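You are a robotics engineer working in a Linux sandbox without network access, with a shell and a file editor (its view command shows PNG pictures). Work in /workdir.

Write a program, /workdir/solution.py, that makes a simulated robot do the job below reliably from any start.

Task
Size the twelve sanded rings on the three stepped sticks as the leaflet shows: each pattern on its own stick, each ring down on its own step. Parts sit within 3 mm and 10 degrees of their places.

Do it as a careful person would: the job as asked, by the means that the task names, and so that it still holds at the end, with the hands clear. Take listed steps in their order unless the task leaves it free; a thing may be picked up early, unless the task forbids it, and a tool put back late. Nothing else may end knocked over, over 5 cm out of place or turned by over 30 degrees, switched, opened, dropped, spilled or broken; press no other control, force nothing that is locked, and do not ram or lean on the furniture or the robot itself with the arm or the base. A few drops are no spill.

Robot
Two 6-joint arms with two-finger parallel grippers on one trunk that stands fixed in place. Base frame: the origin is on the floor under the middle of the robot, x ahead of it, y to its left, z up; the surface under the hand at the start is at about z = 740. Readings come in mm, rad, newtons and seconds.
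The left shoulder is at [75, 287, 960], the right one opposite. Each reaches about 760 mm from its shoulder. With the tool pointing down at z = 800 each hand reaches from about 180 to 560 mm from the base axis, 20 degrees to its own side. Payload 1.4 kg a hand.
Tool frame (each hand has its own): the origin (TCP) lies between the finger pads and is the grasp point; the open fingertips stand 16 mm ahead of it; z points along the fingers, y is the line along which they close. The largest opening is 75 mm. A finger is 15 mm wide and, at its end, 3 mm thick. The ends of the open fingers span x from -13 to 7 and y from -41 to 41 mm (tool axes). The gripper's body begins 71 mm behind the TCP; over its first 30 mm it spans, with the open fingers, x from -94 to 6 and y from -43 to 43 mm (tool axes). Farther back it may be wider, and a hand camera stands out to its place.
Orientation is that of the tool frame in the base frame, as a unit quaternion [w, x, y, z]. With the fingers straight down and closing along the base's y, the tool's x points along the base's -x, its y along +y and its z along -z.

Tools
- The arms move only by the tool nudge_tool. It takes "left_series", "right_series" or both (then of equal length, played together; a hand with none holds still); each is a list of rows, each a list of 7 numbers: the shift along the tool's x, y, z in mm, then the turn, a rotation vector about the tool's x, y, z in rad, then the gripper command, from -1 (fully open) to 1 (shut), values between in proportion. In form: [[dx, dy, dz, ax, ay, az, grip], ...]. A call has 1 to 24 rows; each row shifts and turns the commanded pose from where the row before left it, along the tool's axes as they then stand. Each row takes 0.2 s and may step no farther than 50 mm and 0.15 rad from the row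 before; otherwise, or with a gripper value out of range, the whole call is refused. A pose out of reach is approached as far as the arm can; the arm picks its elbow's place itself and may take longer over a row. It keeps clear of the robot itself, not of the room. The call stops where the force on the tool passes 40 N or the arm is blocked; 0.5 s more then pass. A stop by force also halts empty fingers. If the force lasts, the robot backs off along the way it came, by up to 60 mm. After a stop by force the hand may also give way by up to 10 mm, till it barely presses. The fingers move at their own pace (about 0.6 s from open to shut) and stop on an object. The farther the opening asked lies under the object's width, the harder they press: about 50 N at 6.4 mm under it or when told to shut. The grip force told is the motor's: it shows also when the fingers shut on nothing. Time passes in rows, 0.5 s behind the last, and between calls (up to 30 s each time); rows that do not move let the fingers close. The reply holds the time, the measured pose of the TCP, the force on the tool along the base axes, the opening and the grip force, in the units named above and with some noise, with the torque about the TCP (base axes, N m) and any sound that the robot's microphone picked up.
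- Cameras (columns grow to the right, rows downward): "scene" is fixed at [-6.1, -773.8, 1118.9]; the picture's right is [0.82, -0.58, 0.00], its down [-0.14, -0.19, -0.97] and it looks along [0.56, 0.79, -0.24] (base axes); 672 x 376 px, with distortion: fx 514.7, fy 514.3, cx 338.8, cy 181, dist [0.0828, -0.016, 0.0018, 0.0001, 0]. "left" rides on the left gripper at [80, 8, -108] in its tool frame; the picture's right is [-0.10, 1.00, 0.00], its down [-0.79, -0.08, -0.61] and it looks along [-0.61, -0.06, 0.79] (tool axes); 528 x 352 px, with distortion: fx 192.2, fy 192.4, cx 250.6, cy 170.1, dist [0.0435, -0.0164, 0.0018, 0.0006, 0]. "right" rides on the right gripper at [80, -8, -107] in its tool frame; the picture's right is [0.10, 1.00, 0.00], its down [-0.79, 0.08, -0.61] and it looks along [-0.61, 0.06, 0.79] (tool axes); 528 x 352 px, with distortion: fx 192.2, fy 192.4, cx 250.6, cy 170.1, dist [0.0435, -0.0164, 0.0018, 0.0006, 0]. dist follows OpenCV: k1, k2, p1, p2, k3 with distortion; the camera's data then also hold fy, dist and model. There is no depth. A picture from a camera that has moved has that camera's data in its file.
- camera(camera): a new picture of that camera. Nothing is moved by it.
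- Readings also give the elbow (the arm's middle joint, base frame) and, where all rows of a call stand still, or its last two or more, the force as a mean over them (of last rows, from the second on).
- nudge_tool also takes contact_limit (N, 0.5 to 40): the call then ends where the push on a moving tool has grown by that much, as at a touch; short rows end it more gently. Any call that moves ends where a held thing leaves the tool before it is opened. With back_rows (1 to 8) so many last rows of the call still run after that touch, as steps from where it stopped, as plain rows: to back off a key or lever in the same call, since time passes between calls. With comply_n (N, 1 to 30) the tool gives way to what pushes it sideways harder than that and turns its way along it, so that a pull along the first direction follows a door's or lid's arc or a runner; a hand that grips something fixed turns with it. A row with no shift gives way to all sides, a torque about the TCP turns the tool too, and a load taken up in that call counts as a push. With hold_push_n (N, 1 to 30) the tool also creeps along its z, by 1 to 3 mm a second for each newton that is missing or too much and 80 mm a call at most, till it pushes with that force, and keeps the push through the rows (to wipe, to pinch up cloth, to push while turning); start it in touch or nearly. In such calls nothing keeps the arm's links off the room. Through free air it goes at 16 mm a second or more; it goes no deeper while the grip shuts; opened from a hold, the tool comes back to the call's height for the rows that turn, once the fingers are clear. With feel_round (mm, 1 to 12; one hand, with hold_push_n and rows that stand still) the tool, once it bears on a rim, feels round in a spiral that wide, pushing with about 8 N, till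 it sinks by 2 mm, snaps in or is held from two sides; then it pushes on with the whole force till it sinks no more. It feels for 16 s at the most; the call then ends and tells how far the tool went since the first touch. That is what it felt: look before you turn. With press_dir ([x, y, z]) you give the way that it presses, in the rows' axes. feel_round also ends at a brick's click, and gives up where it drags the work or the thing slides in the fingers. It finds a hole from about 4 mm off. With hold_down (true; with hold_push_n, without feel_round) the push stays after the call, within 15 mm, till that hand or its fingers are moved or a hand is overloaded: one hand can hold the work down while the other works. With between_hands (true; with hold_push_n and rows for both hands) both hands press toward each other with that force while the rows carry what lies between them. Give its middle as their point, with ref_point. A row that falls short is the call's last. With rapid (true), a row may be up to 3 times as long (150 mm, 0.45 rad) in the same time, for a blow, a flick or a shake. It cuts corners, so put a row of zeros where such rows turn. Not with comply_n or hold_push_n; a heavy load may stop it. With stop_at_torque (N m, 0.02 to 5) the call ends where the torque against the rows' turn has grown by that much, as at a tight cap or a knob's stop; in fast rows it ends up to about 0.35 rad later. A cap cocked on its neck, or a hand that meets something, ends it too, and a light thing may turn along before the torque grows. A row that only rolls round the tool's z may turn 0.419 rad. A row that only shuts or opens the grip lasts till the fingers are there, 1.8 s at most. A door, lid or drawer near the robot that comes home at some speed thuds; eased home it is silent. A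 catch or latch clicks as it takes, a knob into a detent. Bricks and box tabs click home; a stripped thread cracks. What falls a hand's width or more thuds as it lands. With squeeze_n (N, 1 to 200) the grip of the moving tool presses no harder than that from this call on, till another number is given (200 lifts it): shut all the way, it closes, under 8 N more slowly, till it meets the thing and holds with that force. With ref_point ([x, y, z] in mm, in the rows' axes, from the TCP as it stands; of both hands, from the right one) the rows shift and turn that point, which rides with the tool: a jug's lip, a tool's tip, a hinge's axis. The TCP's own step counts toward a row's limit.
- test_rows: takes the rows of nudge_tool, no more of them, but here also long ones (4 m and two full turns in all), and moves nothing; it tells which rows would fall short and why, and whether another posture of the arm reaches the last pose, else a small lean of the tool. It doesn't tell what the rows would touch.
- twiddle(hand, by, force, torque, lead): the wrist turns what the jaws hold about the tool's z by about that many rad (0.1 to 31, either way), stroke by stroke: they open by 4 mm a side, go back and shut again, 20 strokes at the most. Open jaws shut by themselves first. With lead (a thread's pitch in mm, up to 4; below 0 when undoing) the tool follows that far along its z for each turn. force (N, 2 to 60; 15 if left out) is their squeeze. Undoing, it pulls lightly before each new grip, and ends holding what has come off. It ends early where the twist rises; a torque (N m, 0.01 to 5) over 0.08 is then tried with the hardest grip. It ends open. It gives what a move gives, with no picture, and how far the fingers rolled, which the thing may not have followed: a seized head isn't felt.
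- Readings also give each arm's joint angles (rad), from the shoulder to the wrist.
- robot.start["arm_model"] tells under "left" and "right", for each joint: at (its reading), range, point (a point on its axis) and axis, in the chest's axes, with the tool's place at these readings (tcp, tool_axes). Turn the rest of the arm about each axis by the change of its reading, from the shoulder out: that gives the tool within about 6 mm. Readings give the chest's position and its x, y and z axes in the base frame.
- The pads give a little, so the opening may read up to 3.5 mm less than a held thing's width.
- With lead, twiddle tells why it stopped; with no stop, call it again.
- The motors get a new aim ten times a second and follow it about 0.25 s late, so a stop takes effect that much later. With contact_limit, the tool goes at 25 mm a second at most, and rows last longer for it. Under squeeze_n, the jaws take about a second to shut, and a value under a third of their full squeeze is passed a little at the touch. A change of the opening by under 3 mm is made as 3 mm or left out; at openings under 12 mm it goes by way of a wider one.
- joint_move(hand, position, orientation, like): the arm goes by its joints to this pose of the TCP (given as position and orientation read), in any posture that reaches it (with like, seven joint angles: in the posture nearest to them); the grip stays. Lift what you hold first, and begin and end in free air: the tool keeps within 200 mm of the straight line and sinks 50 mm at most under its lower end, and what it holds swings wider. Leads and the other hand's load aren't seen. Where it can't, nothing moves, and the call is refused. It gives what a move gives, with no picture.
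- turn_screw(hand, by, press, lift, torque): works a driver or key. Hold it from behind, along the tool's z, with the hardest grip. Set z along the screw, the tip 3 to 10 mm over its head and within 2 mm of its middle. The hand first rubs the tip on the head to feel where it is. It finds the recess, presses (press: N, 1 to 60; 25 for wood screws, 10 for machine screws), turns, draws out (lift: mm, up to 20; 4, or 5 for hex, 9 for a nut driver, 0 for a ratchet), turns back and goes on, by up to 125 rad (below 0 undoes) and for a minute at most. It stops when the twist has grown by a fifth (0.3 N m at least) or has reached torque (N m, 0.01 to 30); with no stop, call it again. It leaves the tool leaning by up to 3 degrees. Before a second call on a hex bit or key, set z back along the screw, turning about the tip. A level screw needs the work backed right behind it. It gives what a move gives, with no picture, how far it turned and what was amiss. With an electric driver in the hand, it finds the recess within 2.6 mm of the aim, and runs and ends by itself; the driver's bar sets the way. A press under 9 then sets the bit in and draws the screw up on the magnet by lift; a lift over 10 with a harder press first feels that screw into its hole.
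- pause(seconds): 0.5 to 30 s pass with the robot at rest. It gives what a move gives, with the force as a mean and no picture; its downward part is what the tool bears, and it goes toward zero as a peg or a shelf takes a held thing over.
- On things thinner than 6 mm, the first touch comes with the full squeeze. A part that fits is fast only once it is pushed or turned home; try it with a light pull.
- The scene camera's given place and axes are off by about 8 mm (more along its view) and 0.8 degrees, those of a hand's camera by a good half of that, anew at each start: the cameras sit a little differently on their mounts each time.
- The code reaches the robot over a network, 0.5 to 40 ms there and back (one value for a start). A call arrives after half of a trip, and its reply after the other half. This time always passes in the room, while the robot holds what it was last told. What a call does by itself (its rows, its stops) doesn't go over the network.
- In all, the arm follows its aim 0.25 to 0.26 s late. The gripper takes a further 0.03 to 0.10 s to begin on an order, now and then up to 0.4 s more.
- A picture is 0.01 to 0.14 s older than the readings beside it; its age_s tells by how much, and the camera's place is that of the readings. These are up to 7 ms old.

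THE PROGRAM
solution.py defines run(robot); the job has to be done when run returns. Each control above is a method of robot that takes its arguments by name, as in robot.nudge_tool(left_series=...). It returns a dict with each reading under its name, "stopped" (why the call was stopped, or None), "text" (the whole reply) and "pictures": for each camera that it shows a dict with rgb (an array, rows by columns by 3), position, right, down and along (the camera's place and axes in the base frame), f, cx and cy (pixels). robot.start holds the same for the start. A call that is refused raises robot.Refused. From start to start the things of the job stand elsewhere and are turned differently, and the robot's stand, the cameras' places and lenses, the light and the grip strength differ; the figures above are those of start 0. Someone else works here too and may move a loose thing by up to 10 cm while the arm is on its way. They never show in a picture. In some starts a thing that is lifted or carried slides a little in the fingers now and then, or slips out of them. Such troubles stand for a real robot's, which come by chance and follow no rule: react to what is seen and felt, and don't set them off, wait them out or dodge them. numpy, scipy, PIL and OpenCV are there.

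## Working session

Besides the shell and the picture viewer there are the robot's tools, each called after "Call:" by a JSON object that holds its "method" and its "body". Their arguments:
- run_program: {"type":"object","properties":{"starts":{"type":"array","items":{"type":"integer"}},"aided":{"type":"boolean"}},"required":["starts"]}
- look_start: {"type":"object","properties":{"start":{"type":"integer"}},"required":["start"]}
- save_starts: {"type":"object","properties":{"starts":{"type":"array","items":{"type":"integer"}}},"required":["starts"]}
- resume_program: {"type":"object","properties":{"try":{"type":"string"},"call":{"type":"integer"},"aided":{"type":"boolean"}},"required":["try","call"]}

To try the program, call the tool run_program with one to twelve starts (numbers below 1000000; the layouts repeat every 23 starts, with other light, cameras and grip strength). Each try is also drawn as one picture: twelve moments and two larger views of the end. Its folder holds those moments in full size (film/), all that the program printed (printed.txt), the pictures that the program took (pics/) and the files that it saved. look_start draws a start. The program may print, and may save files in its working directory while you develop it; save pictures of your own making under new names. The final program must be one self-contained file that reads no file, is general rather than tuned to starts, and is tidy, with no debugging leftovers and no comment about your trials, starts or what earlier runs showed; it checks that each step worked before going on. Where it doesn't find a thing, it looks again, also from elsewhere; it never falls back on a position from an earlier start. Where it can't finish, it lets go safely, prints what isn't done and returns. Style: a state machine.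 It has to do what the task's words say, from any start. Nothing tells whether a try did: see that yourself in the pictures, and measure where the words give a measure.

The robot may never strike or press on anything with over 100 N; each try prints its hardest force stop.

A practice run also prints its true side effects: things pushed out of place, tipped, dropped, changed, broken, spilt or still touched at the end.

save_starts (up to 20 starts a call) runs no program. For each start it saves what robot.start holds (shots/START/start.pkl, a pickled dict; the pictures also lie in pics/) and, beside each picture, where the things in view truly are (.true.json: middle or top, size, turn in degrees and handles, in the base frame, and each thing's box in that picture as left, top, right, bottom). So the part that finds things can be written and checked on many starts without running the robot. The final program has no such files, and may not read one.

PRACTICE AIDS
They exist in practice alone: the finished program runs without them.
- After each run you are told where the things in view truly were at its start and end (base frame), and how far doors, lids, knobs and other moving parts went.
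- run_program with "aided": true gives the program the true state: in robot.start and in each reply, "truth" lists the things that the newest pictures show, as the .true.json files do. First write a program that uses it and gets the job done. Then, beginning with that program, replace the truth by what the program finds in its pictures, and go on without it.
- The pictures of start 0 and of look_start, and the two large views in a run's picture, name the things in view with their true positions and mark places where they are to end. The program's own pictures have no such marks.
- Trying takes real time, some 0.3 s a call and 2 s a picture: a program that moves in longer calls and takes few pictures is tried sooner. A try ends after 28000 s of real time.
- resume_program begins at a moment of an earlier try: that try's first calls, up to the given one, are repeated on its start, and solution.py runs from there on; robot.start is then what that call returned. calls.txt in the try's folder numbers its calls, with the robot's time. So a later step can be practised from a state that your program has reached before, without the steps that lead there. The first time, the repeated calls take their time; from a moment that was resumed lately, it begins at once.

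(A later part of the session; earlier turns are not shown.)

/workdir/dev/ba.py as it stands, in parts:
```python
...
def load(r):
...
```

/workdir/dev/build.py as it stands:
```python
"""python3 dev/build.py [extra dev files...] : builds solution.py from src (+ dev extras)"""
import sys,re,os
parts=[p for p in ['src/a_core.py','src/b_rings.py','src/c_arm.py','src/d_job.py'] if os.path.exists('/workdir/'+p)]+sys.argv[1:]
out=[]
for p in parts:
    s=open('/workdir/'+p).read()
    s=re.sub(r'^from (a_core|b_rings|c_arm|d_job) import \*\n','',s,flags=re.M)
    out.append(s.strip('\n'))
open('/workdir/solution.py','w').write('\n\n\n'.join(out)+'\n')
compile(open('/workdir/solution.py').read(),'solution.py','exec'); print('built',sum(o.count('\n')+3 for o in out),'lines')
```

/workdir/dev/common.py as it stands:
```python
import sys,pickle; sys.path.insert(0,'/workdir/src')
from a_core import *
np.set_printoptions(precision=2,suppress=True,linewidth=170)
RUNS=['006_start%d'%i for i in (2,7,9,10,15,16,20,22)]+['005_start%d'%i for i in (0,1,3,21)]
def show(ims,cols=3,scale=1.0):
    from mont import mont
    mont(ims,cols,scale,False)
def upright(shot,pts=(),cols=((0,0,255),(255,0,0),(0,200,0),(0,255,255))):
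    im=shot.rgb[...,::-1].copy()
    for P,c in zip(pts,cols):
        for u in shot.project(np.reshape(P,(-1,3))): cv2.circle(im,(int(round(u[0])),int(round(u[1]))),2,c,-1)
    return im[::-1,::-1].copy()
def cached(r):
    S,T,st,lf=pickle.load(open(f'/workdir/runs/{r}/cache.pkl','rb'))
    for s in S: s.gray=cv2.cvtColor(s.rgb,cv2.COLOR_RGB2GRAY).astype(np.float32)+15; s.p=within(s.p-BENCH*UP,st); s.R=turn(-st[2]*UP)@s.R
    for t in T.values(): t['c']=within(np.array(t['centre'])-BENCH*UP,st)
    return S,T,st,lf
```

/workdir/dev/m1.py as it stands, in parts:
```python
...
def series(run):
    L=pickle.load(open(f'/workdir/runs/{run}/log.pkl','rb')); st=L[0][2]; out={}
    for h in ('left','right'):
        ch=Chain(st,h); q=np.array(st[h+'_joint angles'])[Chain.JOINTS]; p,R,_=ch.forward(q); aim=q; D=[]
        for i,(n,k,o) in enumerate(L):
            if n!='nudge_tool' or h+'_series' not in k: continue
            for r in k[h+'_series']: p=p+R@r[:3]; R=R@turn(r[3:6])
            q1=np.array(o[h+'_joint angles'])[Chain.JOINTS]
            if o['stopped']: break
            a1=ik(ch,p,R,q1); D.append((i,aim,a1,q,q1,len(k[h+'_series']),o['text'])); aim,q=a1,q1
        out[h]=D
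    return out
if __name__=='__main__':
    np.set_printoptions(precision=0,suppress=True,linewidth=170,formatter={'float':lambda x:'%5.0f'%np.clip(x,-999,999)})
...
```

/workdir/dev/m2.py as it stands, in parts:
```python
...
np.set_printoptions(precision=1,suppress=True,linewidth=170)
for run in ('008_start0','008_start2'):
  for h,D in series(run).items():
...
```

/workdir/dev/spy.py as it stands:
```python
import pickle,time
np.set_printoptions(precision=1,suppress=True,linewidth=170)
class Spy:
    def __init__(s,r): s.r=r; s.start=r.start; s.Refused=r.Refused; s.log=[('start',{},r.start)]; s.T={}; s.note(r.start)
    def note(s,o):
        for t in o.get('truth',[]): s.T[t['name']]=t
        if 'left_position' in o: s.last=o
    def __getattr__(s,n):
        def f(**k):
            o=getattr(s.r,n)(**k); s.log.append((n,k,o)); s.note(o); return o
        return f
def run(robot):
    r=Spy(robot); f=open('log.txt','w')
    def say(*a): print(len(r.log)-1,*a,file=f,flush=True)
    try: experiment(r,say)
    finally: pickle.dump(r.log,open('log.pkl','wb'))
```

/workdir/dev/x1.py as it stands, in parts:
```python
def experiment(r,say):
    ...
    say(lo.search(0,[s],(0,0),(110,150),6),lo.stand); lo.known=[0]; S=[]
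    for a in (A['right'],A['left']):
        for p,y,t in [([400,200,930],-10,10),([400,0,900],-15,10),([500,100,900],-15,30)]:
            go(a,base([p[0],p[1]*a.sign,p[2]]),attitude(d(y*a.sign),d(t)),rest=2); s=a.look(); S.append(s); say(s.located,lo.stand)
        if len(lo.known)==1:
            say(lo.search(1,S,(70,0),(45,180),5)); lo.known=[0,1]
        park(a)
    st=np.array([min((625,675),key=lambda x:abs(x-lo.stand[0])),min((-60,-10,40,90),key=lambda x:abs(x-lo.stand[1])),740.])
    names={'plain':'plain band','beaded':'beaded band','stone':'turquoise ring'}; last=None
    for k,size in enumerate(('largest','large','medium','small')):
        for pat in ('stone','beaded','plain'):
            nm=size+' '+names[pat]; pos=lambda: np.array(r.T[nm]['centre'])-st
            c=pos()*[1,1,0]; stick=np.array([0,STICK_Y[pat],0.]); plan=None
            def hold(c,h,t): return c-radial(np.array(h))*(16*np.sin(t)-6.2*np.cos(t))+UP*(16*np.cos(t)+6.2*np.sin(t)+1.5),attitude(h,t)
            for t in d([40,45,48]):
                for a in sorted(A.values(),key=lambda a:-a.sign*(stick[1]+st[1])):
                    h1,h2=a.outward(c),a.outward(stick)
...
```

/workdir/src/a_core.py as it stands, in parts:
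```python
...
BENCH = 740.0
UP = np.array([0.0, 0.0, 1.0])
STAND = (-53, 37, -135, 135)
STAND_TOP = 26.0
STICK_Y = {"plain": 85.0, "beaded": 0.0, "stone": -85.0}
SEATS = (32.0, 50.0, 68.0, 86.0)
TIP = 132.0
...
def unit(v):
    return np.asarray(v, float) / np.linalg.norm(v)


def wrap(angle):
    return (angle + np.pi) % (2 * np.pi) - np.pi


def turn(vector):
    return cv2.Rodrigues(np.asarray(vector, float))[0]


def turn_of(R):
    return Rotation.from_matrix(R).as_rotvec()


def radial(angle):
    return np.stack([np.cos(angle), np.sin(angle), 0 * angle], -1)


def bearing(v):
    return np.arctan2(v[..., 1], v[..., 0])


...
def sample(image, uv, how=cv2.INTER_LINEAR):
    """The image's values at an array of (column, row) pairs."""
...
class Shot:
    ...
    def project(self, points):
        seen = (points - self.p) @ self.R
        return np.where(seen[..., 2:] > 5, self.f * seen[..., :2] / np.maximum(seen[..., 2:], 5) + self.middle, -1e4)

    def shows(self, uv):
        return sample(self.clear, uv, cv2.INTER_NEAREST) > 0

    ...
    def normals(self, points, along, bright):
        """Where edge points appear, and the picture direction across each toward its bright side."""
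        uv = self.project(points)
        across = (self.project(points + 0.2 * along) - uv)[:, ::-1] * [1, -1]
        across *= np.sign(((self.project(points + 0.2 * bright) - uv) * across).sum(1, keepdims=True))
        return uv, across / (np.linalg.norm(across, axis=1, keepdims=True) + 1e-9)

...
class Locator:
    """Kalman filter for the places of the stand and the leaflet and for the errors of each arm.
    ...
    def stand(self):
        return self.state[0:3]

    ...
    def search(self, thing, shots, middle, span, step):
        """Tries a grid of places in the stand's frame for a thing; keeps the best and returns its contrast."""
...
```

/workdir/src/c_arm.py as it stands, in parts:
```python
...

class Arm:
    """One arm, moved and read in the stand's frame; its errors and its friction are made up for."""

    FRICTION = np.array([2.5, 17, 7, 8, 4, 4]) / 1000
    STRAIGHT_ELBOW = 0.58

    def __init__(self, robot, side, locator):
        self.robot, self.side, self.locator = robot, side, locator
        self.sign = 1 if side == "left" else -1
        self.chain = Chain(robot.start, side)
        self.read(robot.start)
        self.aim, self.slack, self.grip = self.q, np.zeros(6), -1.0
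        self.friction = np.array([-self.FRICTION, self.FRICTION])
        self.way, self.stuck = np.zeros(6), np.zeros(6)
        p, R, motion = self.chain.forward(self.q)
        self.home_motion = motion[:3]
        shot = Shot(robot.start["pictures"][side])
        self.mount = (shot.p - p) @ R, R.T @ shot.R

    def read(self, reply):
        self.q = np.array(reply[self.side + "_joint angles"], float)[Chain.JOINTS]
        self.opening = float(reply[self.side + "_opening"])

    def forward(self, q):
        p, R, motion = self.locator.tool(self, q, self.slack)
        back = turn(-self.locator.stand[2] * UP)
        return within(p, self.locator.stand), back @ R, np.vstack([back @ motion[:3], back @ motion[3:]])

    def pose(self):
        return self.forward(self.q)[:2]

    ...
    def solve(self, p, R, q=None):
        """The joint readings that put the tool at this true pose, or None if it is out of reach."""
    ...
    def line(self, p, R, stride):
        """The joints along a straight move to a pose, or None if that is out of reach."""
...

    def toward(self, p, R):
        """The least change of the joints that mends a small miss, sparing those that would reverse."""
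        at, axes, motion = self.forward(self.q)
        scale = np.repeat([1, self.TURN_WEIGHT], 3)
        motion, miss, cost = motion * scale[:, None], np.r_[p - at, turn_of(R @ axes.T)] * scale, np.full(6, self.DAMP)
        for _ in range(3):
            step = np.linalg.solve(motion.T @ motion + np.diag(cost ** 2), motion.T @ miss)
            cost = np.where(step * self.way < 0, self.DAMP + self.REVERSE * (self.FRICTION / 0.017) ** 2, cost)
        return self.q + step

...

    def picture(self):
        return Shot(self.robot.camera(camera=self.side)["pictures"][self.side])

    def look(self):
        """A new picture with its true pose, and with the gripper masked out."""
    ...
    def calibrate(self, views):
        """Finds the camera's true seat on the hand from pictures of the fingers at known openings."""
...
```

```bash
cd /workdir
python3 - <<'E'
s=open('src/c_arm.py').read()
a=s.index("    def toward("); b=s.index("    def picture(")
s=s[:a]+'''    def move(self, p, R, opening=None, stride=30, rest=1):
        """A straight move of stride mm a row; raises Blocked if it can't be made."""
        path = self.line(p, R, stride)
        if path is None:
            raise Blocked("a pose is out of reach")
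        self.follow(path, opening, rest)

    def settle(self, p, R, tolerance=1.5, tries=5):
        """Mends a small miss, sparing the joints that would have to reverse; returns what is left."""
        scale = np.repeat([1, 100], 3)
        for _ in range(tries):
            at, axes, motion = self.forward(self.q)
            if np.linalg.norm(p - at) < tolerance or self.push > self.BEARING:
                break
            motion, miss = motion * scale[:, None], np.r_[p - at, turn_of(R @ axes.T)] * scale
            way, cost = self.aim - self.q - self.friction.mean(0), np.full(6, 60.0)
            for _ in range(3):
                step = np.linalg.solve(motion.T @ motion + np.diag(cost ** 2), motion.T @ miss)
                cost = np.where(step * way < 0, 60 + 3.5e6 * self.FRICTION ** 2, cost)
            self.follow([self.q + step], rest=2)
        return self.pose()[0] - p

    def fingers(self, opening):
        """Opens or shuts the fingers where the hand is; returns the opening they come to."""
        self.follow([], opening, rest=4 if opening else 7)
        return self.opening

    def follow(self, path, opening=None, rest=1):
        """Runs through the joint readings, aiming ahead of each by the joints' friction."""
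        if opening is not None:
            self.grip = float(np.clip(1 - opening / 37.5, -1, 1))
        before, slack, aims = self.q, self.slack, [self.aim]
        q, lead, extra = before, self.aim - before, self.stuck
        low, high = self.friction.mean(0) + np.outer([-0.4, 0.4], self.friction[1] - self.friction[0])
        for target in path:
            lead = np.clip(lead + 600 * self.FRICTION * (target - q),
                           np.minimum(lead + np.minimum(extra, 0), low), np.maximum(lead + np.maximum(extra, 0), high))
            aims.append(target + np.clip(lead, -self.FRICTION - 0.025, self.FRICTION + 0.025))
            q, extra, slack = target, 0, np.clip(slack + (target - q) / 0.003, -1, 1)
        poses, rows = [self.chain.forward(aim) for aim in aims], []
        for (p0, R0, _), (p1, R1, _) in zip(poses, poses[1:]):
            swing = turn_of(R0.T @ R1)
            parts = int(max(np.linalg.norm(p1 - p0) / 49, np.linalg.norm(swing) / 0.148)) + 1
            rows += [[*((p1 - p0) @ R0 @ turn(swing * k / parts) / parts), *(swing / parts)] for k in range(parts)]
        rows = [[float(x) for x in row] + [self.grip] for row in rows + [[0] * 6] * rest]
        for first in range(0, len(rows), 24):
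            reply = self.robot.nudge_tool(**{self.side + "_series": rows[first:first + 24]}, squeeze_n=self.SQUEEZE)
            self.read(reply)
            if reply["stopped"] or "out of reach" in reply["text"]:
                self.aim, self.adrift = self.q, not reply["stopped"]
                raise Blocked("the arm was stopped" if reply["stopped"] else "the arm fell short")
        self.aim, self.slack = aims[-1], slack
        if path:
            asked, moved = q - before, self.q - before
            self.stuck = 0.3 * self.FRICTION * np.sign(asked) * (np.abs(asked) > 0.001) * (moved * asked < 0.3 * asked ** 2)
            if np.abs(asked).max() < 0.04 * len(rows):
                slid = np.array([[-1], [1]]) * moved * (moved * slack > 0) > 0.006
                self.friction += 0.15 * slid * np.clip(self.aim - self.q - self.friction, -0.01, 0.01)

    def anchor(self):
        """Makes the commanded pose known again after a move that fell short."""
        if self.adrift:
            p, R, _ = self.chain.forward(self.q)
            x, y, z, w = Rotation.from_matrix(R).as_quat().tolist()
            self.aim, self.adrift = self.q, False
            self.read(self.robot.joint_move(hand=self.side, position=(p + BENCH * UP).tolist(), orientation=[w, x, y, z],
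                                            like=np.insert(self.q, 2, 0).tolist()))

'''+s[b:]
s=s.replace('''class Arm:''','''class Blocked(Exception):
    """A move could not be made or finished."""


class Arm:''')
s=s.replace("    STRAIGHT_ELBOW = 0.58\n","    STRAIGHT_ELBOW = 0.58\n    SQUEEZE = 12\n    BEARING = 12\n")
s=s.replace("        self.way, self.stuck = np.zeros(6), np.zeros(6)\n","        self.stuck, self.adrift = np.zeros(6), False\n")
s=s.replace('''        self.opening = float(reply[self.side + "_opening"])\n''','''        self.opening = float(reply[self.side + "_opening"])\n        self.push = np.linalg.norm(reply[self.side + "_ft_force"])\n''')
open('src/c_arm.py','w').write(s)
s=open('src/a_core.py').read()
s=s.replace("SEATS = (32.0, 50.0, 68.0, 86.0)","SEATS = (34.0, 51.0, 68.0, 85.0)")
open('src/a_core.py','w').write(s)
E
cat > dev/replay2.py <<'E'
"""replays a spy log (any job): located shots in the stand frame + truth at that time; cached as shots.pkl"""
from common import *
from c_arm import *
import os
class Fake:
    def __init__(s,start): s.start=start
    def camera(s,camera): return s.now
def replay(run):
    L=pickle.load(open(f'/workdir/runs/{run}/log.pkl','rb')); fk=Fake(L[0][2]); lo=Locator(); arms={h:Arm(fk,h,lo) for h in ('left','right')}
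    T={}; S=[]; cal={h:[] for h in arms}
    for i,(n,k,o) in enumerate(L):
        for t in o.get('truth',[]):
            if 'band' in t['name'] or 'turq' in t['name']: T[t['name']]=t
        if 'left_position' in o:
            for h,a in arms.items(): q=a.q; a.read(o); a.slack=np.clip(a.slack+(a.q-q)/0.003,-1,1)
        if n=='camera' and k['camera']!='scene':
            a=arms[k['camera']]; fk.now=o
            if len(cal[a.side])<2:
                cal[a.side].append((a.picture(),a.opening))
                if len(cal[a.side])==2: a.calibrate(cal[a.side])
                continue
            s=a.look()
            if not lo.known: lo.search(0,[s],(0,0),(110,150),6); lo.known=[0]; s=a.look()
            s.i=i; s.side=a.side; s.T=dict(T); s.tool=a.pose(); s.opening=a.opening; S.append(s)
            if len(S)==4: lo.search(1,S[1:],(70,0),(45,180),5); lo.known=[0,1]
    st=np.array([min((625,675),key=lambda x:abs(x-lo.stand[0])),min((-60,-10,40,90),key=lambda x:abs(x-lo.stand[1])),740.])
    allT={}
    for s in S[::-1]: allT.update(s.T)
    for s in S:
        s.T={n:dict(t,c=np.array(t['centre'])-st-(2*radial(np.radians(t['yaw']-90)) if 'turq' in n else 0)) for n,t in {**allT,**s.T}.items()}
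    return S
def shots(run):
    f=f'/workdir/runs/{run}/shots.pkl'
    if not os.path.exists(f):
        if run[:3] in ('005','006'):
            S,T,st,lf=cached(run)
            for n,t in T.items(): t['c']=t['c']-(2*radial(np.radians(t['yaw']-90)) if 'turq' in n else 0)
            for s in S: s.T=T
        else: S=replay(run)
        for s in S: s.gray=None
        pickle.dump(S,open(f,'wb'))
    S=pickle.load(open(f,'rb'))
    for s in S: s.gray=cv2.cvtColor(s.rgb,cv2.COLOR_RGB2GRAY).astype(np.float32)+15
    return S
def crop(s,c,half=20,px=120):
    """view of a ring, upright, at constant scale"""
    v=unit(c-s.p); r=unit(np.cross(v,UP)); u=np.cross(r,v); g=np.linspace(-half,half,px)
    return sample(s.rgb,s.project(c+g[None,:,None]*r-g[:,None,None]*u))[...,::-1].copy()
ALL=RUNS+['008_start0','008_start2']
if __name__=='__main__':
    for r in sys.argv[1:] or ALL: S=shots(r); print(r,len(S),sum(s.located for s in S))
E
cd dev; python3 replay2.py | xargs; cat > v1.py <<'E'
from replay2 import *
rng=np.random.default_rng(0); I=[]
for r in ALL:
    for s in shots(r):
        for n,t in s.T.items():
            c=t['c']; d=np.linalg.norm(c-s.p); el=np.degrees(np.arcsin((s.p[2]-c[2])/d))
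            if c[2]<9 and d<200 and el>22 and s.shows(s.project(c+13*radial(np.arange(8.)))).all():
                im=crop(s,c); im=np.clip(im*1.5,0,255).astype(np.uint8); cv2.putText(im,'%s %d %d'%(n.split()[1][:2],d,el),(2,10),0,.38,(0,255,255)); I.append((n.split()[1],-208<c[0]<-72 and abs(c[1])<230,im))
out=[]
for p in ('plain','turquoise','beaded'):
    for paper in (0,1):
        L=[i[2] for i in I if i[:2]==(p,paper)]; out+=[L[k] for k in rng.choice(len(L),12 if p=='beaded' else 24,replace=False)]
show(out,12)
E
python3 v1.py
```

```text
006_start2 16 16 006_start7 16 16 006_start9 16 16 006_start10 16 16 006_start15 16 16 006_start16 16 16 006_start20 16 16 006_start22 16 16 005_start0 52 52 005_start1 50 50 005_start3 51 51 005_start21 52 52 008_start0 103 103 008_start2 95 95Traceback (most recent call last):
  File "/workdir/dev/v1.py", line 12, in <module>
    L=[i[2] for i in I if i[:2]==(p,paper)]; out+=[L[k] for k in rng.choice(len(L),12 if p=='beaded' else 24,replace=False)]
                                                                 ~~~~~~~~~~^^^^^^^^^^^^^^^^^^^^^^^^^^^^^^^^^^^^^^^^^^^^^^^^
  File "numpy/random/_generator.pyx", line 920, in numpy.random._generator.Generator.choice
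ValueError: Cannot take a larger sample than population when replace is False
```

View /workdir/v/a.png

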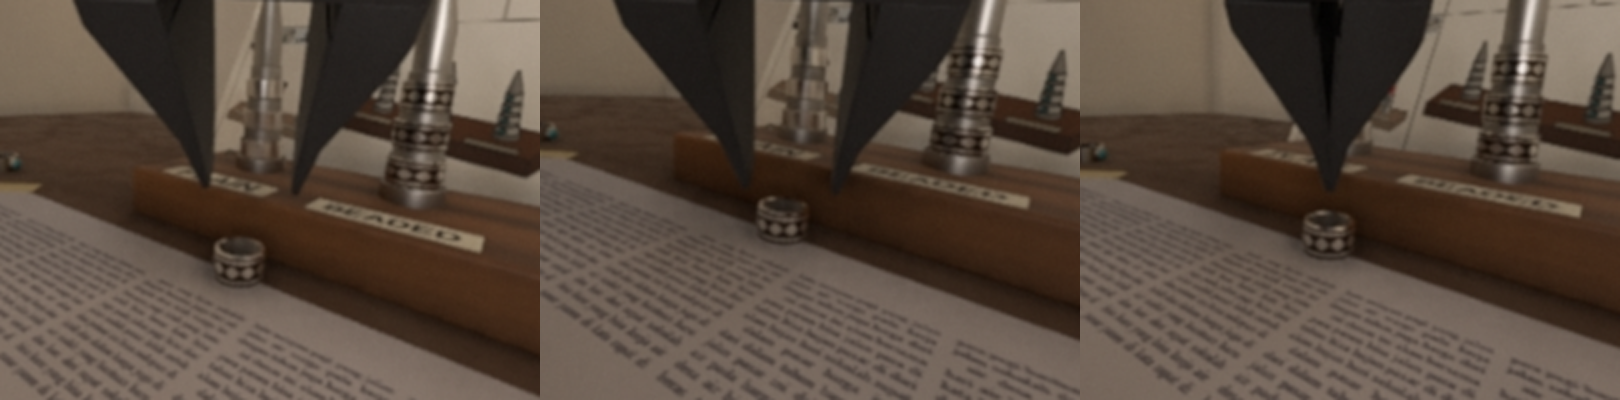

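```bash
cd /workdir/dev; sed -i 's/replace=False/replace=len(L)<24/' v1.py; python3 v1.py
```

```text
Traceback (most recent call last):
  File "/workdir/dev/v1.py", line 12, in <module>
    L=[i[2] for i in I if i[:2]==(p,paper)]; out+=[L[k] for k in rng.choice(len(L),12 if p=='beaded' else 24,replace=len(L)<24)]
                                                                 ~~~~~~~~~~^^^^^^^^^^^^^^^^^^^^^^^^^^^^^^^^^^^^^^^^^^^^^^^^^^^^
  File "numpy/random/_generator.pyx", line 864, in numpy.random._generator.Generator.choice
ValueError: a must be a positive integer unless no samples are taken
```

View /workdir/v/a.png

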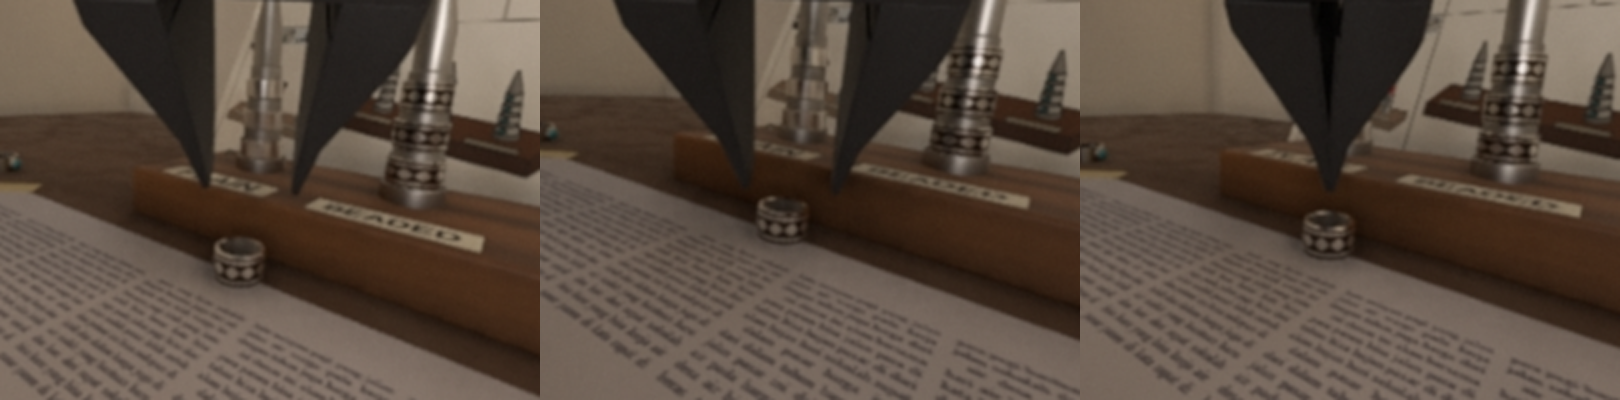

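```bash
cd /workdir/dev; python3 - <<'E'
from replay2 import *
for r in ('006_start2','008_start0'):
    S=shots(r); s=S[8]; print(s.p,[(n,t['c']) for n,t in s.T.items()][:2], s.clear.mean())
E
```

```text
[-332.35  322.35  287.91] [('largest plain band', array([-108.74,  366.64,    5.  ])), ('large plain band', array([-302.11,  -84.63,    5.  ]))] 0.7690133759469697
[-131.4  -225.05   55.12] [('largest plain band', array([-108.,  131.,    5.])), ('large plain band', array([-146., -112.,    5.]))] 0.7492601799242424
```

```bash
cd /workdir/dev; sed -i 's/^out=\[\]/import collections; print(collections.Counter(i[:2] for i in I)); out=[]/' v1.py; python3 v1.py 2>&1 | head -3; python3 - <<'E'
from replay2 import *
s=shots('008_start0')[8]; t=s.T['largest turquoise ring']; print(t['c'],s.p,s.project(t['c']+13*radial(np.arange(8.))).shape)
E
```

```text
Counter({('turquoise', np.False_): 19, ('beaded', np.True_): 16, ('beaded', np.False_): 12, ('plain', np.True_): 9, ('plain', np.False_): 8})
Traceback (most recent call last):
  File "/workdir/dev/v1.py", line 12, in <module>
[  -3.88 -193.68    5.  ] [-131.4  -225.05   55.12] (8, 2)
```

```bash
cd /workdir/dev; sed -i 's/d<200/d<270/; s/-208<c\[0\]<-72/-208<c[0]<-70/' v1.py; python3 v1.py 2>&1 | head -3
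```

```text
Counter({('beaded', np.True_): 39, ('turquoise', np.False_): 27, ('plain', np.True_): 22, ('beaded', np.False_): 21, ('plain', np.False_): 19, ('turquoise', np.True_): 15})
```

View /workdir/v/a.png

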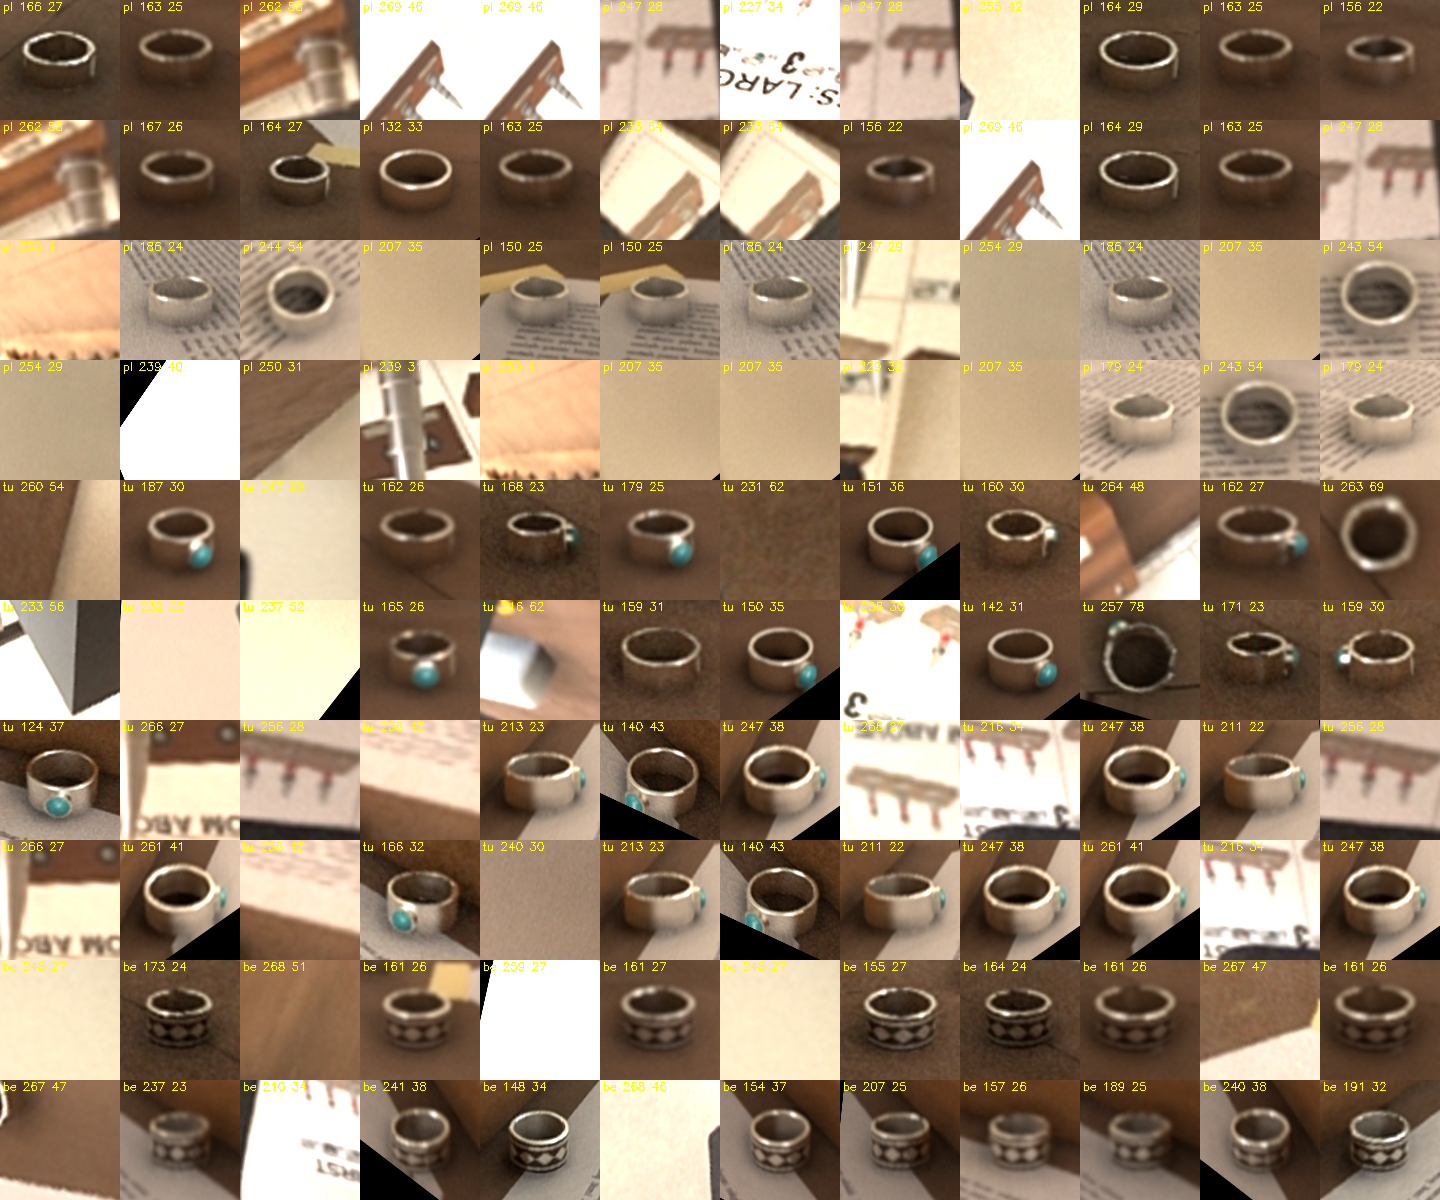

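```bash
cd /workdir/dev; sed -i 's/s.R=turn(-st\[2\]\*UP)@s.R/s.R=turn(-st[2]*UP)@s.R@np.diag([-1.,-1,1])/' common.py; rm ../runs/00[56]*/shots.pkl; python3 replay2.py >/dev/null; sed -i 's/d<270/d<240/' v1.py; python3 v1.py 2>&1 | head -3
```

```text
Counter({('beaded', np.True_): 41, ('turquoise', np.False_): 38, ('plain', np.False_): 35, ('beaded', np.False_): 32, ('plain', np.True_): 24, ('turquoise', np.True_): 16})
```

View /workdir/v/a.png

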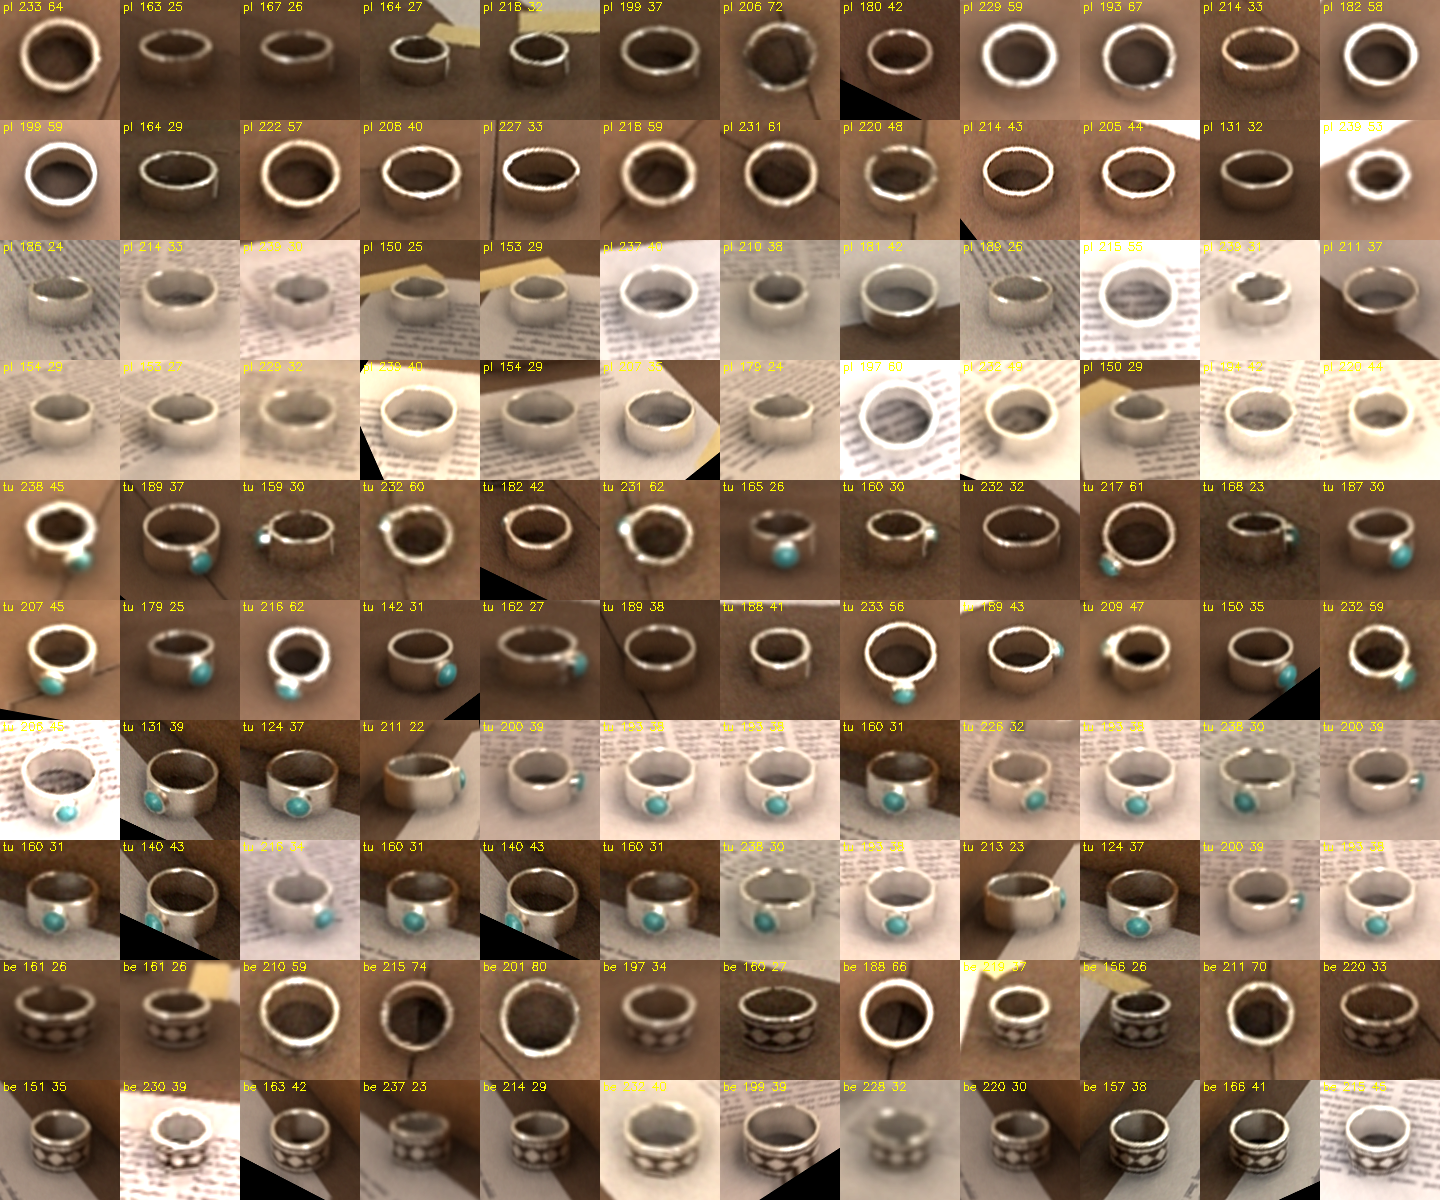

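```bash
cd /workdir; cat > src/b_rings.py <<'E'
from a_core import *


# --------------------------------------------------------------------------------------- rings

RIM = 11.0
AROUND = np.arange(36) * np.pi / 18
AREA = (-430, 120, -430, 430)


def covered(shot, points):
    """Whether the stand or a stick is between the camera and each point."""
    boxes = [((STAND[0], STAND[2], 0), (STAND[1], STAND[3], STAND_TOP))]
    boxes += [((-11, y - 11, 0), (11, y + 11, TIP)) for y in STICK_Y.values()]
    parts = (np.array(boxes)[:, :, None] - shot.p) / (points - shot.p + 1e-9)
    enter, leave = parts.min(1).max(-1), parts.max(1).min(-1)
    return ((enter < leave) & (enter < 1) & (leave > 0)).any(0)


def ridge(inner, outer):
    """How much a point looks like a rim, given how much brighter it is than both its sides."""
    return np.tanh((0.8 * np.minimum(inner, 1.5 * outer) + 0.2 * inner) / 0.1)


def likely_rims(shot, image, height, area):
    """Rough middles and radii of bright level circles at this height."""
    xs, ys = (np.arange(max(low, at - 320), min(high, at + 320))
              for at, low, high in zip(shot.p, area[::2], area[1::2]))
    if min(len(xs), len(ys)) < 30:
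        return []
    grid = np.stack(np.meshgrid(xs, ys, [height], indexing="ij"), -1)[:, :, 0]
    uv = shot.project(grid).astype(np.float32)
    seen = shot.shows(uv) & (np.linalg.norm(grid - shot.p, axis=-1) < 380)
    level, (by_x, by_y) = sample(image, uv), np.gradient(uv, axis=(0, 1))
    radii = np.array([8.9, 9.9, 10.9, 11.9])
    merit = np.zeros((len(radii),) + seen.shape, np.float32)
    for c, s, _ in radial(np.arange(12) * np.pi / 12).tolist():
        across = (c * by_y - s * by_x)[..., ::-1] * np.float32([1, -1])
        across *= 4 / (np.hypot(across[..., :1], across[..., 1:]) + 1e-6)
        below, above = level - sample(image, uv + across), level - sample(image, uv - across)
        for way, votes in ((1, ridge(below, above) * seen), (-1, ridge(above, below) * seen)):
            for layer, radius in zip(merit, radii):
                layer += np.roll(votes, (-round(way * radius * c), -round(way * radius * s)), (0, 1)) / 24
    best = merit.max(0)
    peaks = np.argwhere((best > 0.2) & (best == cv2.dilate(best, np.ones((15, 15)))))
    return [(grid[i, j], radii[merit[:, i, j].argmax()]) for i, j in peaks]


class Sighting:
    """A ring's rim fitted to one picture."""

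    def __init__(self, shot, image, middle, radius):
        self.eye, self.middle, self.radius = shot.p, np.array(middle, float), radius
        spokes, steps = radial(AROUND), np.arange(-8, 8.1, 0.5)
        for scale in (2.0, 1.5, 1.0, 1.0):
            points = self.middle + self.radius * spokes
            uv, across = shot.normals(points, np.cross(UP, spokes), spokes)
            clear = shot.shows(uv) & ~covered(shot, points)
            level = sample(image, uv[:, None] + steps[:, None] * across[:, None])
            crest = 2 * level[:, 8:-8] - level[:, 2:-14] - level[:, 14:-2]
            weight = np.maximum(crest - 0.5 * crest.max(1, keepdims=True), 0) ** 2 + 1e-9
            off = weight @ steps[8:-8] / weight.sum(1)
            slope = shot.slope(points, across)
            drift = np.c_[slope[:, :2], (slope * spokes).sum(1)]
            weighted = drift.T * clear * np.tanh(np.maximum(crest.max(1), 0) / 0.15) / (1 + (off / scale) ** 2)
            step = np.linalg.solve(weighted @ drift + 0.5 * np.eye(3), weighted @ off)
            self.middle[:2] += step[:2]
            self.radius += step[2]
        inner, outer = level[:, 16] - level[:, 8], level[:, 16] - level[:, 24]
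        self.shown = clear.mean()
        self.merit = (ridge(inner, outer) * clear).sum() / max(clear.sum(), 24)
        self.lopsided = np.median((inner - outer) / (np.abs(inner) + np.abs(outer) + 0.02))
        self.range = np.linalg.norm(self.middle - shot.p)
        self.inner, self.outer, self.off, self.clear = inner, outer, off, clear
E
cd dev; cat > v2.py <<'E'
from replay2 import *
from b_rings import *
import time
SZ={'largest':25,'large':23,'medium':21,'small':19}; H={'plain':9.2,'beaded':12.2,'turquoise':10.8}
out=[]; t0=time.time(); n=0
for r in ALL:
    S=shots(r)
    for s in (S if r[:3]!='005' else S[::2]):
        if s.p[2]<70: continue
        im=cv2.GaussianBlur(np.log(s.gray),(0,0),0.8); n+=1
        D=[Sighting(s,im,*c) for c in likely_rims(s,im,RIM,AREA)]; used=set()
        for nm,t in s.T.items():
            c=t['c'].copy(); paper=-208<c[0]<-72 and abs(c[1])<230; h=H[nm.split()[1]]+0.5*paper
            if c[2]>9: continue
            c[2]=h; pts=c+12*radial(AROUND); d=np.linalg.norm(c-s.p); at=s.p+(c-s.p)*(s.p[2]-RIM)/(s.p[2]-h)
            m=[k for k,x in enumerate(D) if np.linalg.norm(x.middle-at)<5]; used|={k for k,x in enumerate(D) if np.linalg.norm(x.middle-at)<16}
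            if (s.shows(s.project(pts))&~covered(s,pts)).mean()>0.9 and d<370:
                out.append(dict(run=r,i=s.i,nm=nm,c=c,paper=paper,d=d,el=np.degrees(np.arcsin((s.p[2]-h)/d)),R=SZ[nm.split()[0]]/2-.6,yaw=t['yaw'],s=max([D[k] for k in m],key=lambda x:x.merit) if m else None))
        out+=[dict(run=r,i=s.i,nm=None,s=x,crop=crop(s,x.middle-5*UP,px=80)) for k,x in enumerate(D) if k not in used]
print((time.time()-t0)/n,n); pickle.dump(out,open('det.pkl','wb'))
E
cat > v3.py <<'E'
from replay2 import *
from b_rings import *
O=pickle.load(open('det.pkl','rb')); P=[o for o in O if o['nm']]; N=[o for o in O if not o['nm']]
for paper in (0,1):
  for d0,d1 in ((0,200),(200,260),(260,320),(320,380)):
    for e0,e1 in ((0,20),(20,35),(35,91)):
        Q=[o for o in P if o['paper']==paper and d0<o['d']<=d1 and e0<o['el']<=e1]
        if len(Q)<3: continue
        m=np.array([o['s'].merit if o['s'] else 0 for o in Q]); G=[o for o in Q if o['s'] and o['s'].merit>.3]
        k=np.array([(o['s'].eye[2]-o['c'][2])/(o['s'].eye[2]-RIM) for o in G]); dr=np.array([o['s'].radius for o in G])*k-[o['R'] for o in G]
        print(paper,d1,e1,len(Q),'merit',np.percentile(m,[2,10,50]),'dr %.2f %.2f'%(dr.mean(),dr.std()) if len(G) else '')
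N=[o for o in N if o['s'].shown>.7 and 7.8<o['s'].radius<13]; m=np.array([o['s'].merit for o in N]); print('false',[(t,int((m>t).sum())) for t in (.3,.4,.5,.6,.7)])
N.sort(key=lambda o:-o['s'].merit); I=[]
for o in N[:72]:
    im=o['crop'].copy(); cv2.putText(im,'%.2f %.1f'%(o['s'].merit,o['s'].radius),(2,10),0,.38,(0,255,255)); I.append(im)
show(I,18)
E
python3 v2.py; python3 v3.py
```

```text
0.128688767440337 399
0 200 35 35 merit [0.77 0.82 0.96] dr -0.05 0.10
0 200 91 25 merit [0.34 0.83 1.  ] dr -0.03 0.06
0 260 20 9 merit [0.51 0.54 0.93] dr 0.00 0.14
0 260 35 20 merit [0.89 0.92 1.  ] dr -0.08 0.13
0 260 91 42 merit [0.81 0.94 1.  ] dr -0.05 0.08
0 320 20 9 merit [0.   0.   0.46] dr -0.07 0.12
0 320 35 28 merit [0.82 0.86 0.99] dr -0.08 0.11
0 320 91 150 merit [0.9  0.95 1.  ] dr -0.07 0.10
0 380 20 23 merit [0. 0. 0.] dr 0.12 0.21
0 380 35 33 merit [0.66 0.86 1.  ] dr -0.11 0.18
0 380 91 90 merit [0.9  0.97 1.  ] dr -0.14 0.13
1 200 35 18 merit [0.58 0.59 0.75] dr -0.00 0.09
1 200 91 18 merit [0.42 0.95 0.99] dr 0.03 0.04
1 260 20 4 merit [0.   0.   0.18] dr 0.74 0.94
1 260 35 40 merit [0.23 0.54 0.77] dr 0.15 0.21
1 260 91 40 merit [0.78 0.89 0.97] dr 0.03 0.07
1 320 20 4 merit [0. 0. 0.] dr 0.98 0.00
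1 320 35 52 merit [0.   0.   0.42] dr 0.62 0.66
1 320 91 110 merit [0.71 0.84 0.95] dr 0.04 0.11
1 380 20 16 merit [0.   0.   0.18] dr 1.50 0.83
1 380 35 48 merit [0.   0.   0.66] dr 0.69 0.87
1 380 91 129 merit [0.4  0.63 0.85] dr 0.08 0.19
false [(0.3, 165), (0.4, 37), (0.5, 10), (0.6, 3), (0.7, 2)]
```

View /workdir/v/a.png

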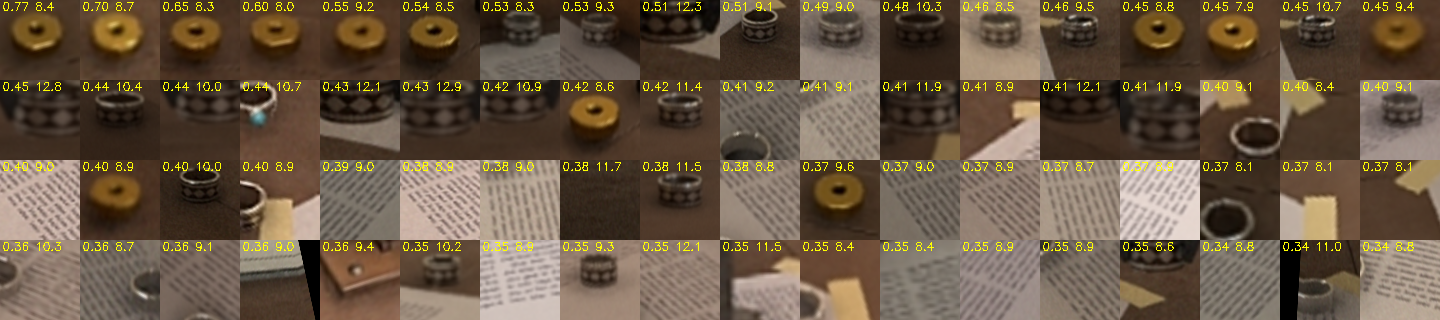

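```bash
cd /workdir/dev; cat > v4.py <<'E'
from replay2 import *
from b_rings import *
O=[o for o in pickle.load(open('det.pkl','rb')) if o['nm'] and o['s'] and o['s'].merit>.5 and 384*np.sin(np.radians(o['el']))/o['d']>.7]
F=[]
for r in ALL:
    S={s.i:s for s in shots(r)}
    for o in O:
        if o['run']!=r: continue
        s=S[o['i']]; x=o['s']; im=np.log(cv2.GaussianBlur(s.rgb,(0,0),0.8).astype(np.float32)+15)
        def at(h): k=(x.eye[2]-h)/(x.eye[2]-RIM); return x.eye+(x.middle-x.eye)*k,x.radius*k
        c,R=at(12.4); b=bearing(s.p-c); a=b+np.radians(np.arange(-60,61,5)); z=np.arange(0,14.)
        o['wall']=sample(im,s.project(c+(R+.6)*radial(a)-z[:,None,None]*UP)).mean(-1)
        c,R=at(11); a=np.radians(np.arange(0,360,2.)); v=sample(im,s.project(c+(R+np.arange(1,7.)[:,None,None,None])*radial(a)-np.arange(3,9.)[:,None,None]*UP))
        o['t']=v[...,1]-v[...,0]; rim=sample(im,s.project(c+R*radial(a))); o['rim']=np.median(rim-rim[:,:1],0); o['b']=b
        F.append(o)
pickle.dump(F,open('feat.pkl','wb'))
E
python3 v4.py; cat > v5.py <<'E'
from replay2 import *
from b_rings import *
F=pickle.load(open('feat.pkl','rb'))
for p in ('plain','turq','beaded'):
  for paper in (0,1):
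    W=np.array([o['wall'] for o in F if p in o['nm'] and o['paper']==paper and 384*np.cos(np.radians(o['el']))/o['d']>1.5]); print(p,paper,len(W),np.median(W.mean(2)-W.mean((1,2))[:,None],0))
W=np.array([o['wall'][5:8].mean(0) for o in F if 'beaded' in o['nm'] and o['d']<200 and o['el']<40]); W-=W.mean(1,keepdims=True); a=np.radians(np.arange(-60,61,5))
print([(n,round(float(np.abs(W@np.exp(1j*n*a)).mean()/12),3)) for n in range(8,20)])
print('rim colour',np.percentile([o['rim'] for o in F],[0,1,50,99,100],axis=0).T)
T=[o for o in F if 'turq' in o['nm']]
for o in T: o['rel']=np.degrees(wrap(np.radians(o['yaw']-90)-o['b']))
print('max t non-stone',np.percentile([o['t'][2:4,2:4].mean((0,1)).max()-o['rim'][1] for o in F if 'turq' not in o['nm']],[50,90,99,100]))
for lo_,hi in ((0,30),(30,60),(60,80),(80,100),(100,120),(120,180)):
  for e0,e1 in ((0,45),(45,60),(60,90)):
    Q=[o for o in T if lo_<=abs(o['rel'])<hi and e0<o['el']<=e1]
    if not Q: continue
    t=np.array([o['t'][2:4,2:4].mean((0,1))-o['rim'][1] for o in Q]); w=np.maximum(t-.5*t.max(1,keepdims=True),0); ph=np.angle(w@np.exp(1j*np.radians(np.arange(0,360,2.))))
    e=np.degrees(wrap(ph-np.radians([o['yaw']-90 for o in Q])))*np.sign([o['rel'] for o in Q]); g=t.max(1)>.15
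    print(hi,e1,len(Q),np.percentile(t.max(1),[0,10,50]),'err %.1f %.1f'%(e[g].mean(),e[g].std()) if g.any() else '')
import collections; G=collections.defaultdict(list)
for o in F: G[o['run'],o['nm'],bool(o['paper'])].append(o)
H=collections.defaultdict(list)
for k,L in G.items():
    if len(L)<3: continue
    D=np.array([(o['s'].middle-o['s'].eye)[:2]/(RIM-o['s'].eye[2]) for o in L]); M=np.array([o['s'].middle[:2] for o in L]); w=np.array([np.sin(np.radians(o['el']))/o['d'] for o in L])[:,None]**2
    D-=(D*w).sum(0)/w.sum(); M-=(M*w).sum(0)/w.sum(); H[k[1].split()[1],k[2]].append(RIM-(D*M*w).sum()/(D*D*w).sum())
for k in sorted(H): print(k,len(H[k]),np.percentile(H[k],[0,10,50,90,100]))
E
python3 v5.py
```

```text
plain 0 13 [ 0.87  0.34  0.02 -0.01 -0.04 -0.08 -0.12 -0.16 -0.21 -0.19 -0.15 -0.12 -0.07 -0.03]
plain 1 12 [ 0.23  0.13  0.09  0.07  0.04 -0.02 -0.07 -0.12 -0.17 -0.14 -0.11 -0.05  0.02  0.08]
turq 0 26 [ 0.74  0.36  0.13  0.09  0.04  0.01 -0.02 -0.07 -0.13 -0.19 -0.22 -0.21 -0.18 -0.13]
turq 1 3 [ 0.26  0.19  0.13  0.08  0.05  0.03 -0.02 -0.07 -0.1  -0.13 -0.14 -0.14 -0.13 -0.1 ]
beaded 0 15 [ 0.91  0.36  0.14 -0.01 -0.32 -0.09  0.12  0.05 -0.28 -0.36 -0.07 -0.15 -0.24 -0.09]
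beaded 1 30 [ 0.55  0.19  0.11 -0.03 -0.25 -0.06  0.13  0.06 -0.22 -0.29 -0.07 -0.11 -0.07  0.1 ]
[(8, 0.19), (9, 0.286), (10, 0.275), (11, 0.179), (12, 0.067), (13, 0.032), (14, 0.043), (15, 0.03), (16, 0.023), (17, 0.03), (18, 0.05), (19, 0.072)]
rim colour [[ 0.    0.    0.    0.    0.  ]
 [-0.21 -0.16 -0.1  -0.03 -0.01]
 [-0.41 -0.33 -0.23 -0.05 -0.04]]
max t non-stone [0.01 0.03 0.07 0.14]
30 45 21 [0.23 0.33 0.55] err -0.1 1.3
30 60 24 [0.05 0.18 0.37] err -0.1 1.2
30 90 5 [0.25 0.27 0.3 ] err 0.9 0.9
60 45 15 [0.25 0.38 0.45] err 0.4 1.5
60 60 21 [0.16 0.19 0.33] err 0.1 1.4
60 90 5 [0.2  0.22 0.27] err 1.1 0.8
80 45 12 [0.16 0.17 0.27] err 2.1 2.4
80 60 17 [0.08 0.16 0.26] err 0.4 1.8
80 90 3 [0.24 0.25 0.29] err -0.0 1.3
100 45 17 [0.08 0.13 0.25] err 0.2 1.8
100 60 9 [0.03 0.05 0.1 ] err 0.6 1.5
120 45 5 [0.04 0.05 0.11] err -2.9 0.0
120 60 10 [0.04 0.05 0.07] err -2.7 0.0
120 90 5 [0.1  0.11 0.15] err -0.9 2.1
180 45 21 [-0.02 -0.01  0.01] 
180 60 14 [-0.01  0.    0.03] 
180 90 9 [0.02 0.03 0.05] 
('beaded', False) 26 [11.8  12.2  12.4  12.52 12.8 ]
('beaded', True) 16 [12.29 12.53 12.62 12.68 12.85]
('plain', False) 13 [9.29 9.3  9.37 9.49 9.85]
('plain', True) 23 [9.17 9.39 9.65 9.83 9.86]
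('turquoise', False) 23 [10.4  10.53 10.85 10.97 11.24]
('turquoise', True) 14 [10.87 11.01 11.07 11.13 11.28]
```

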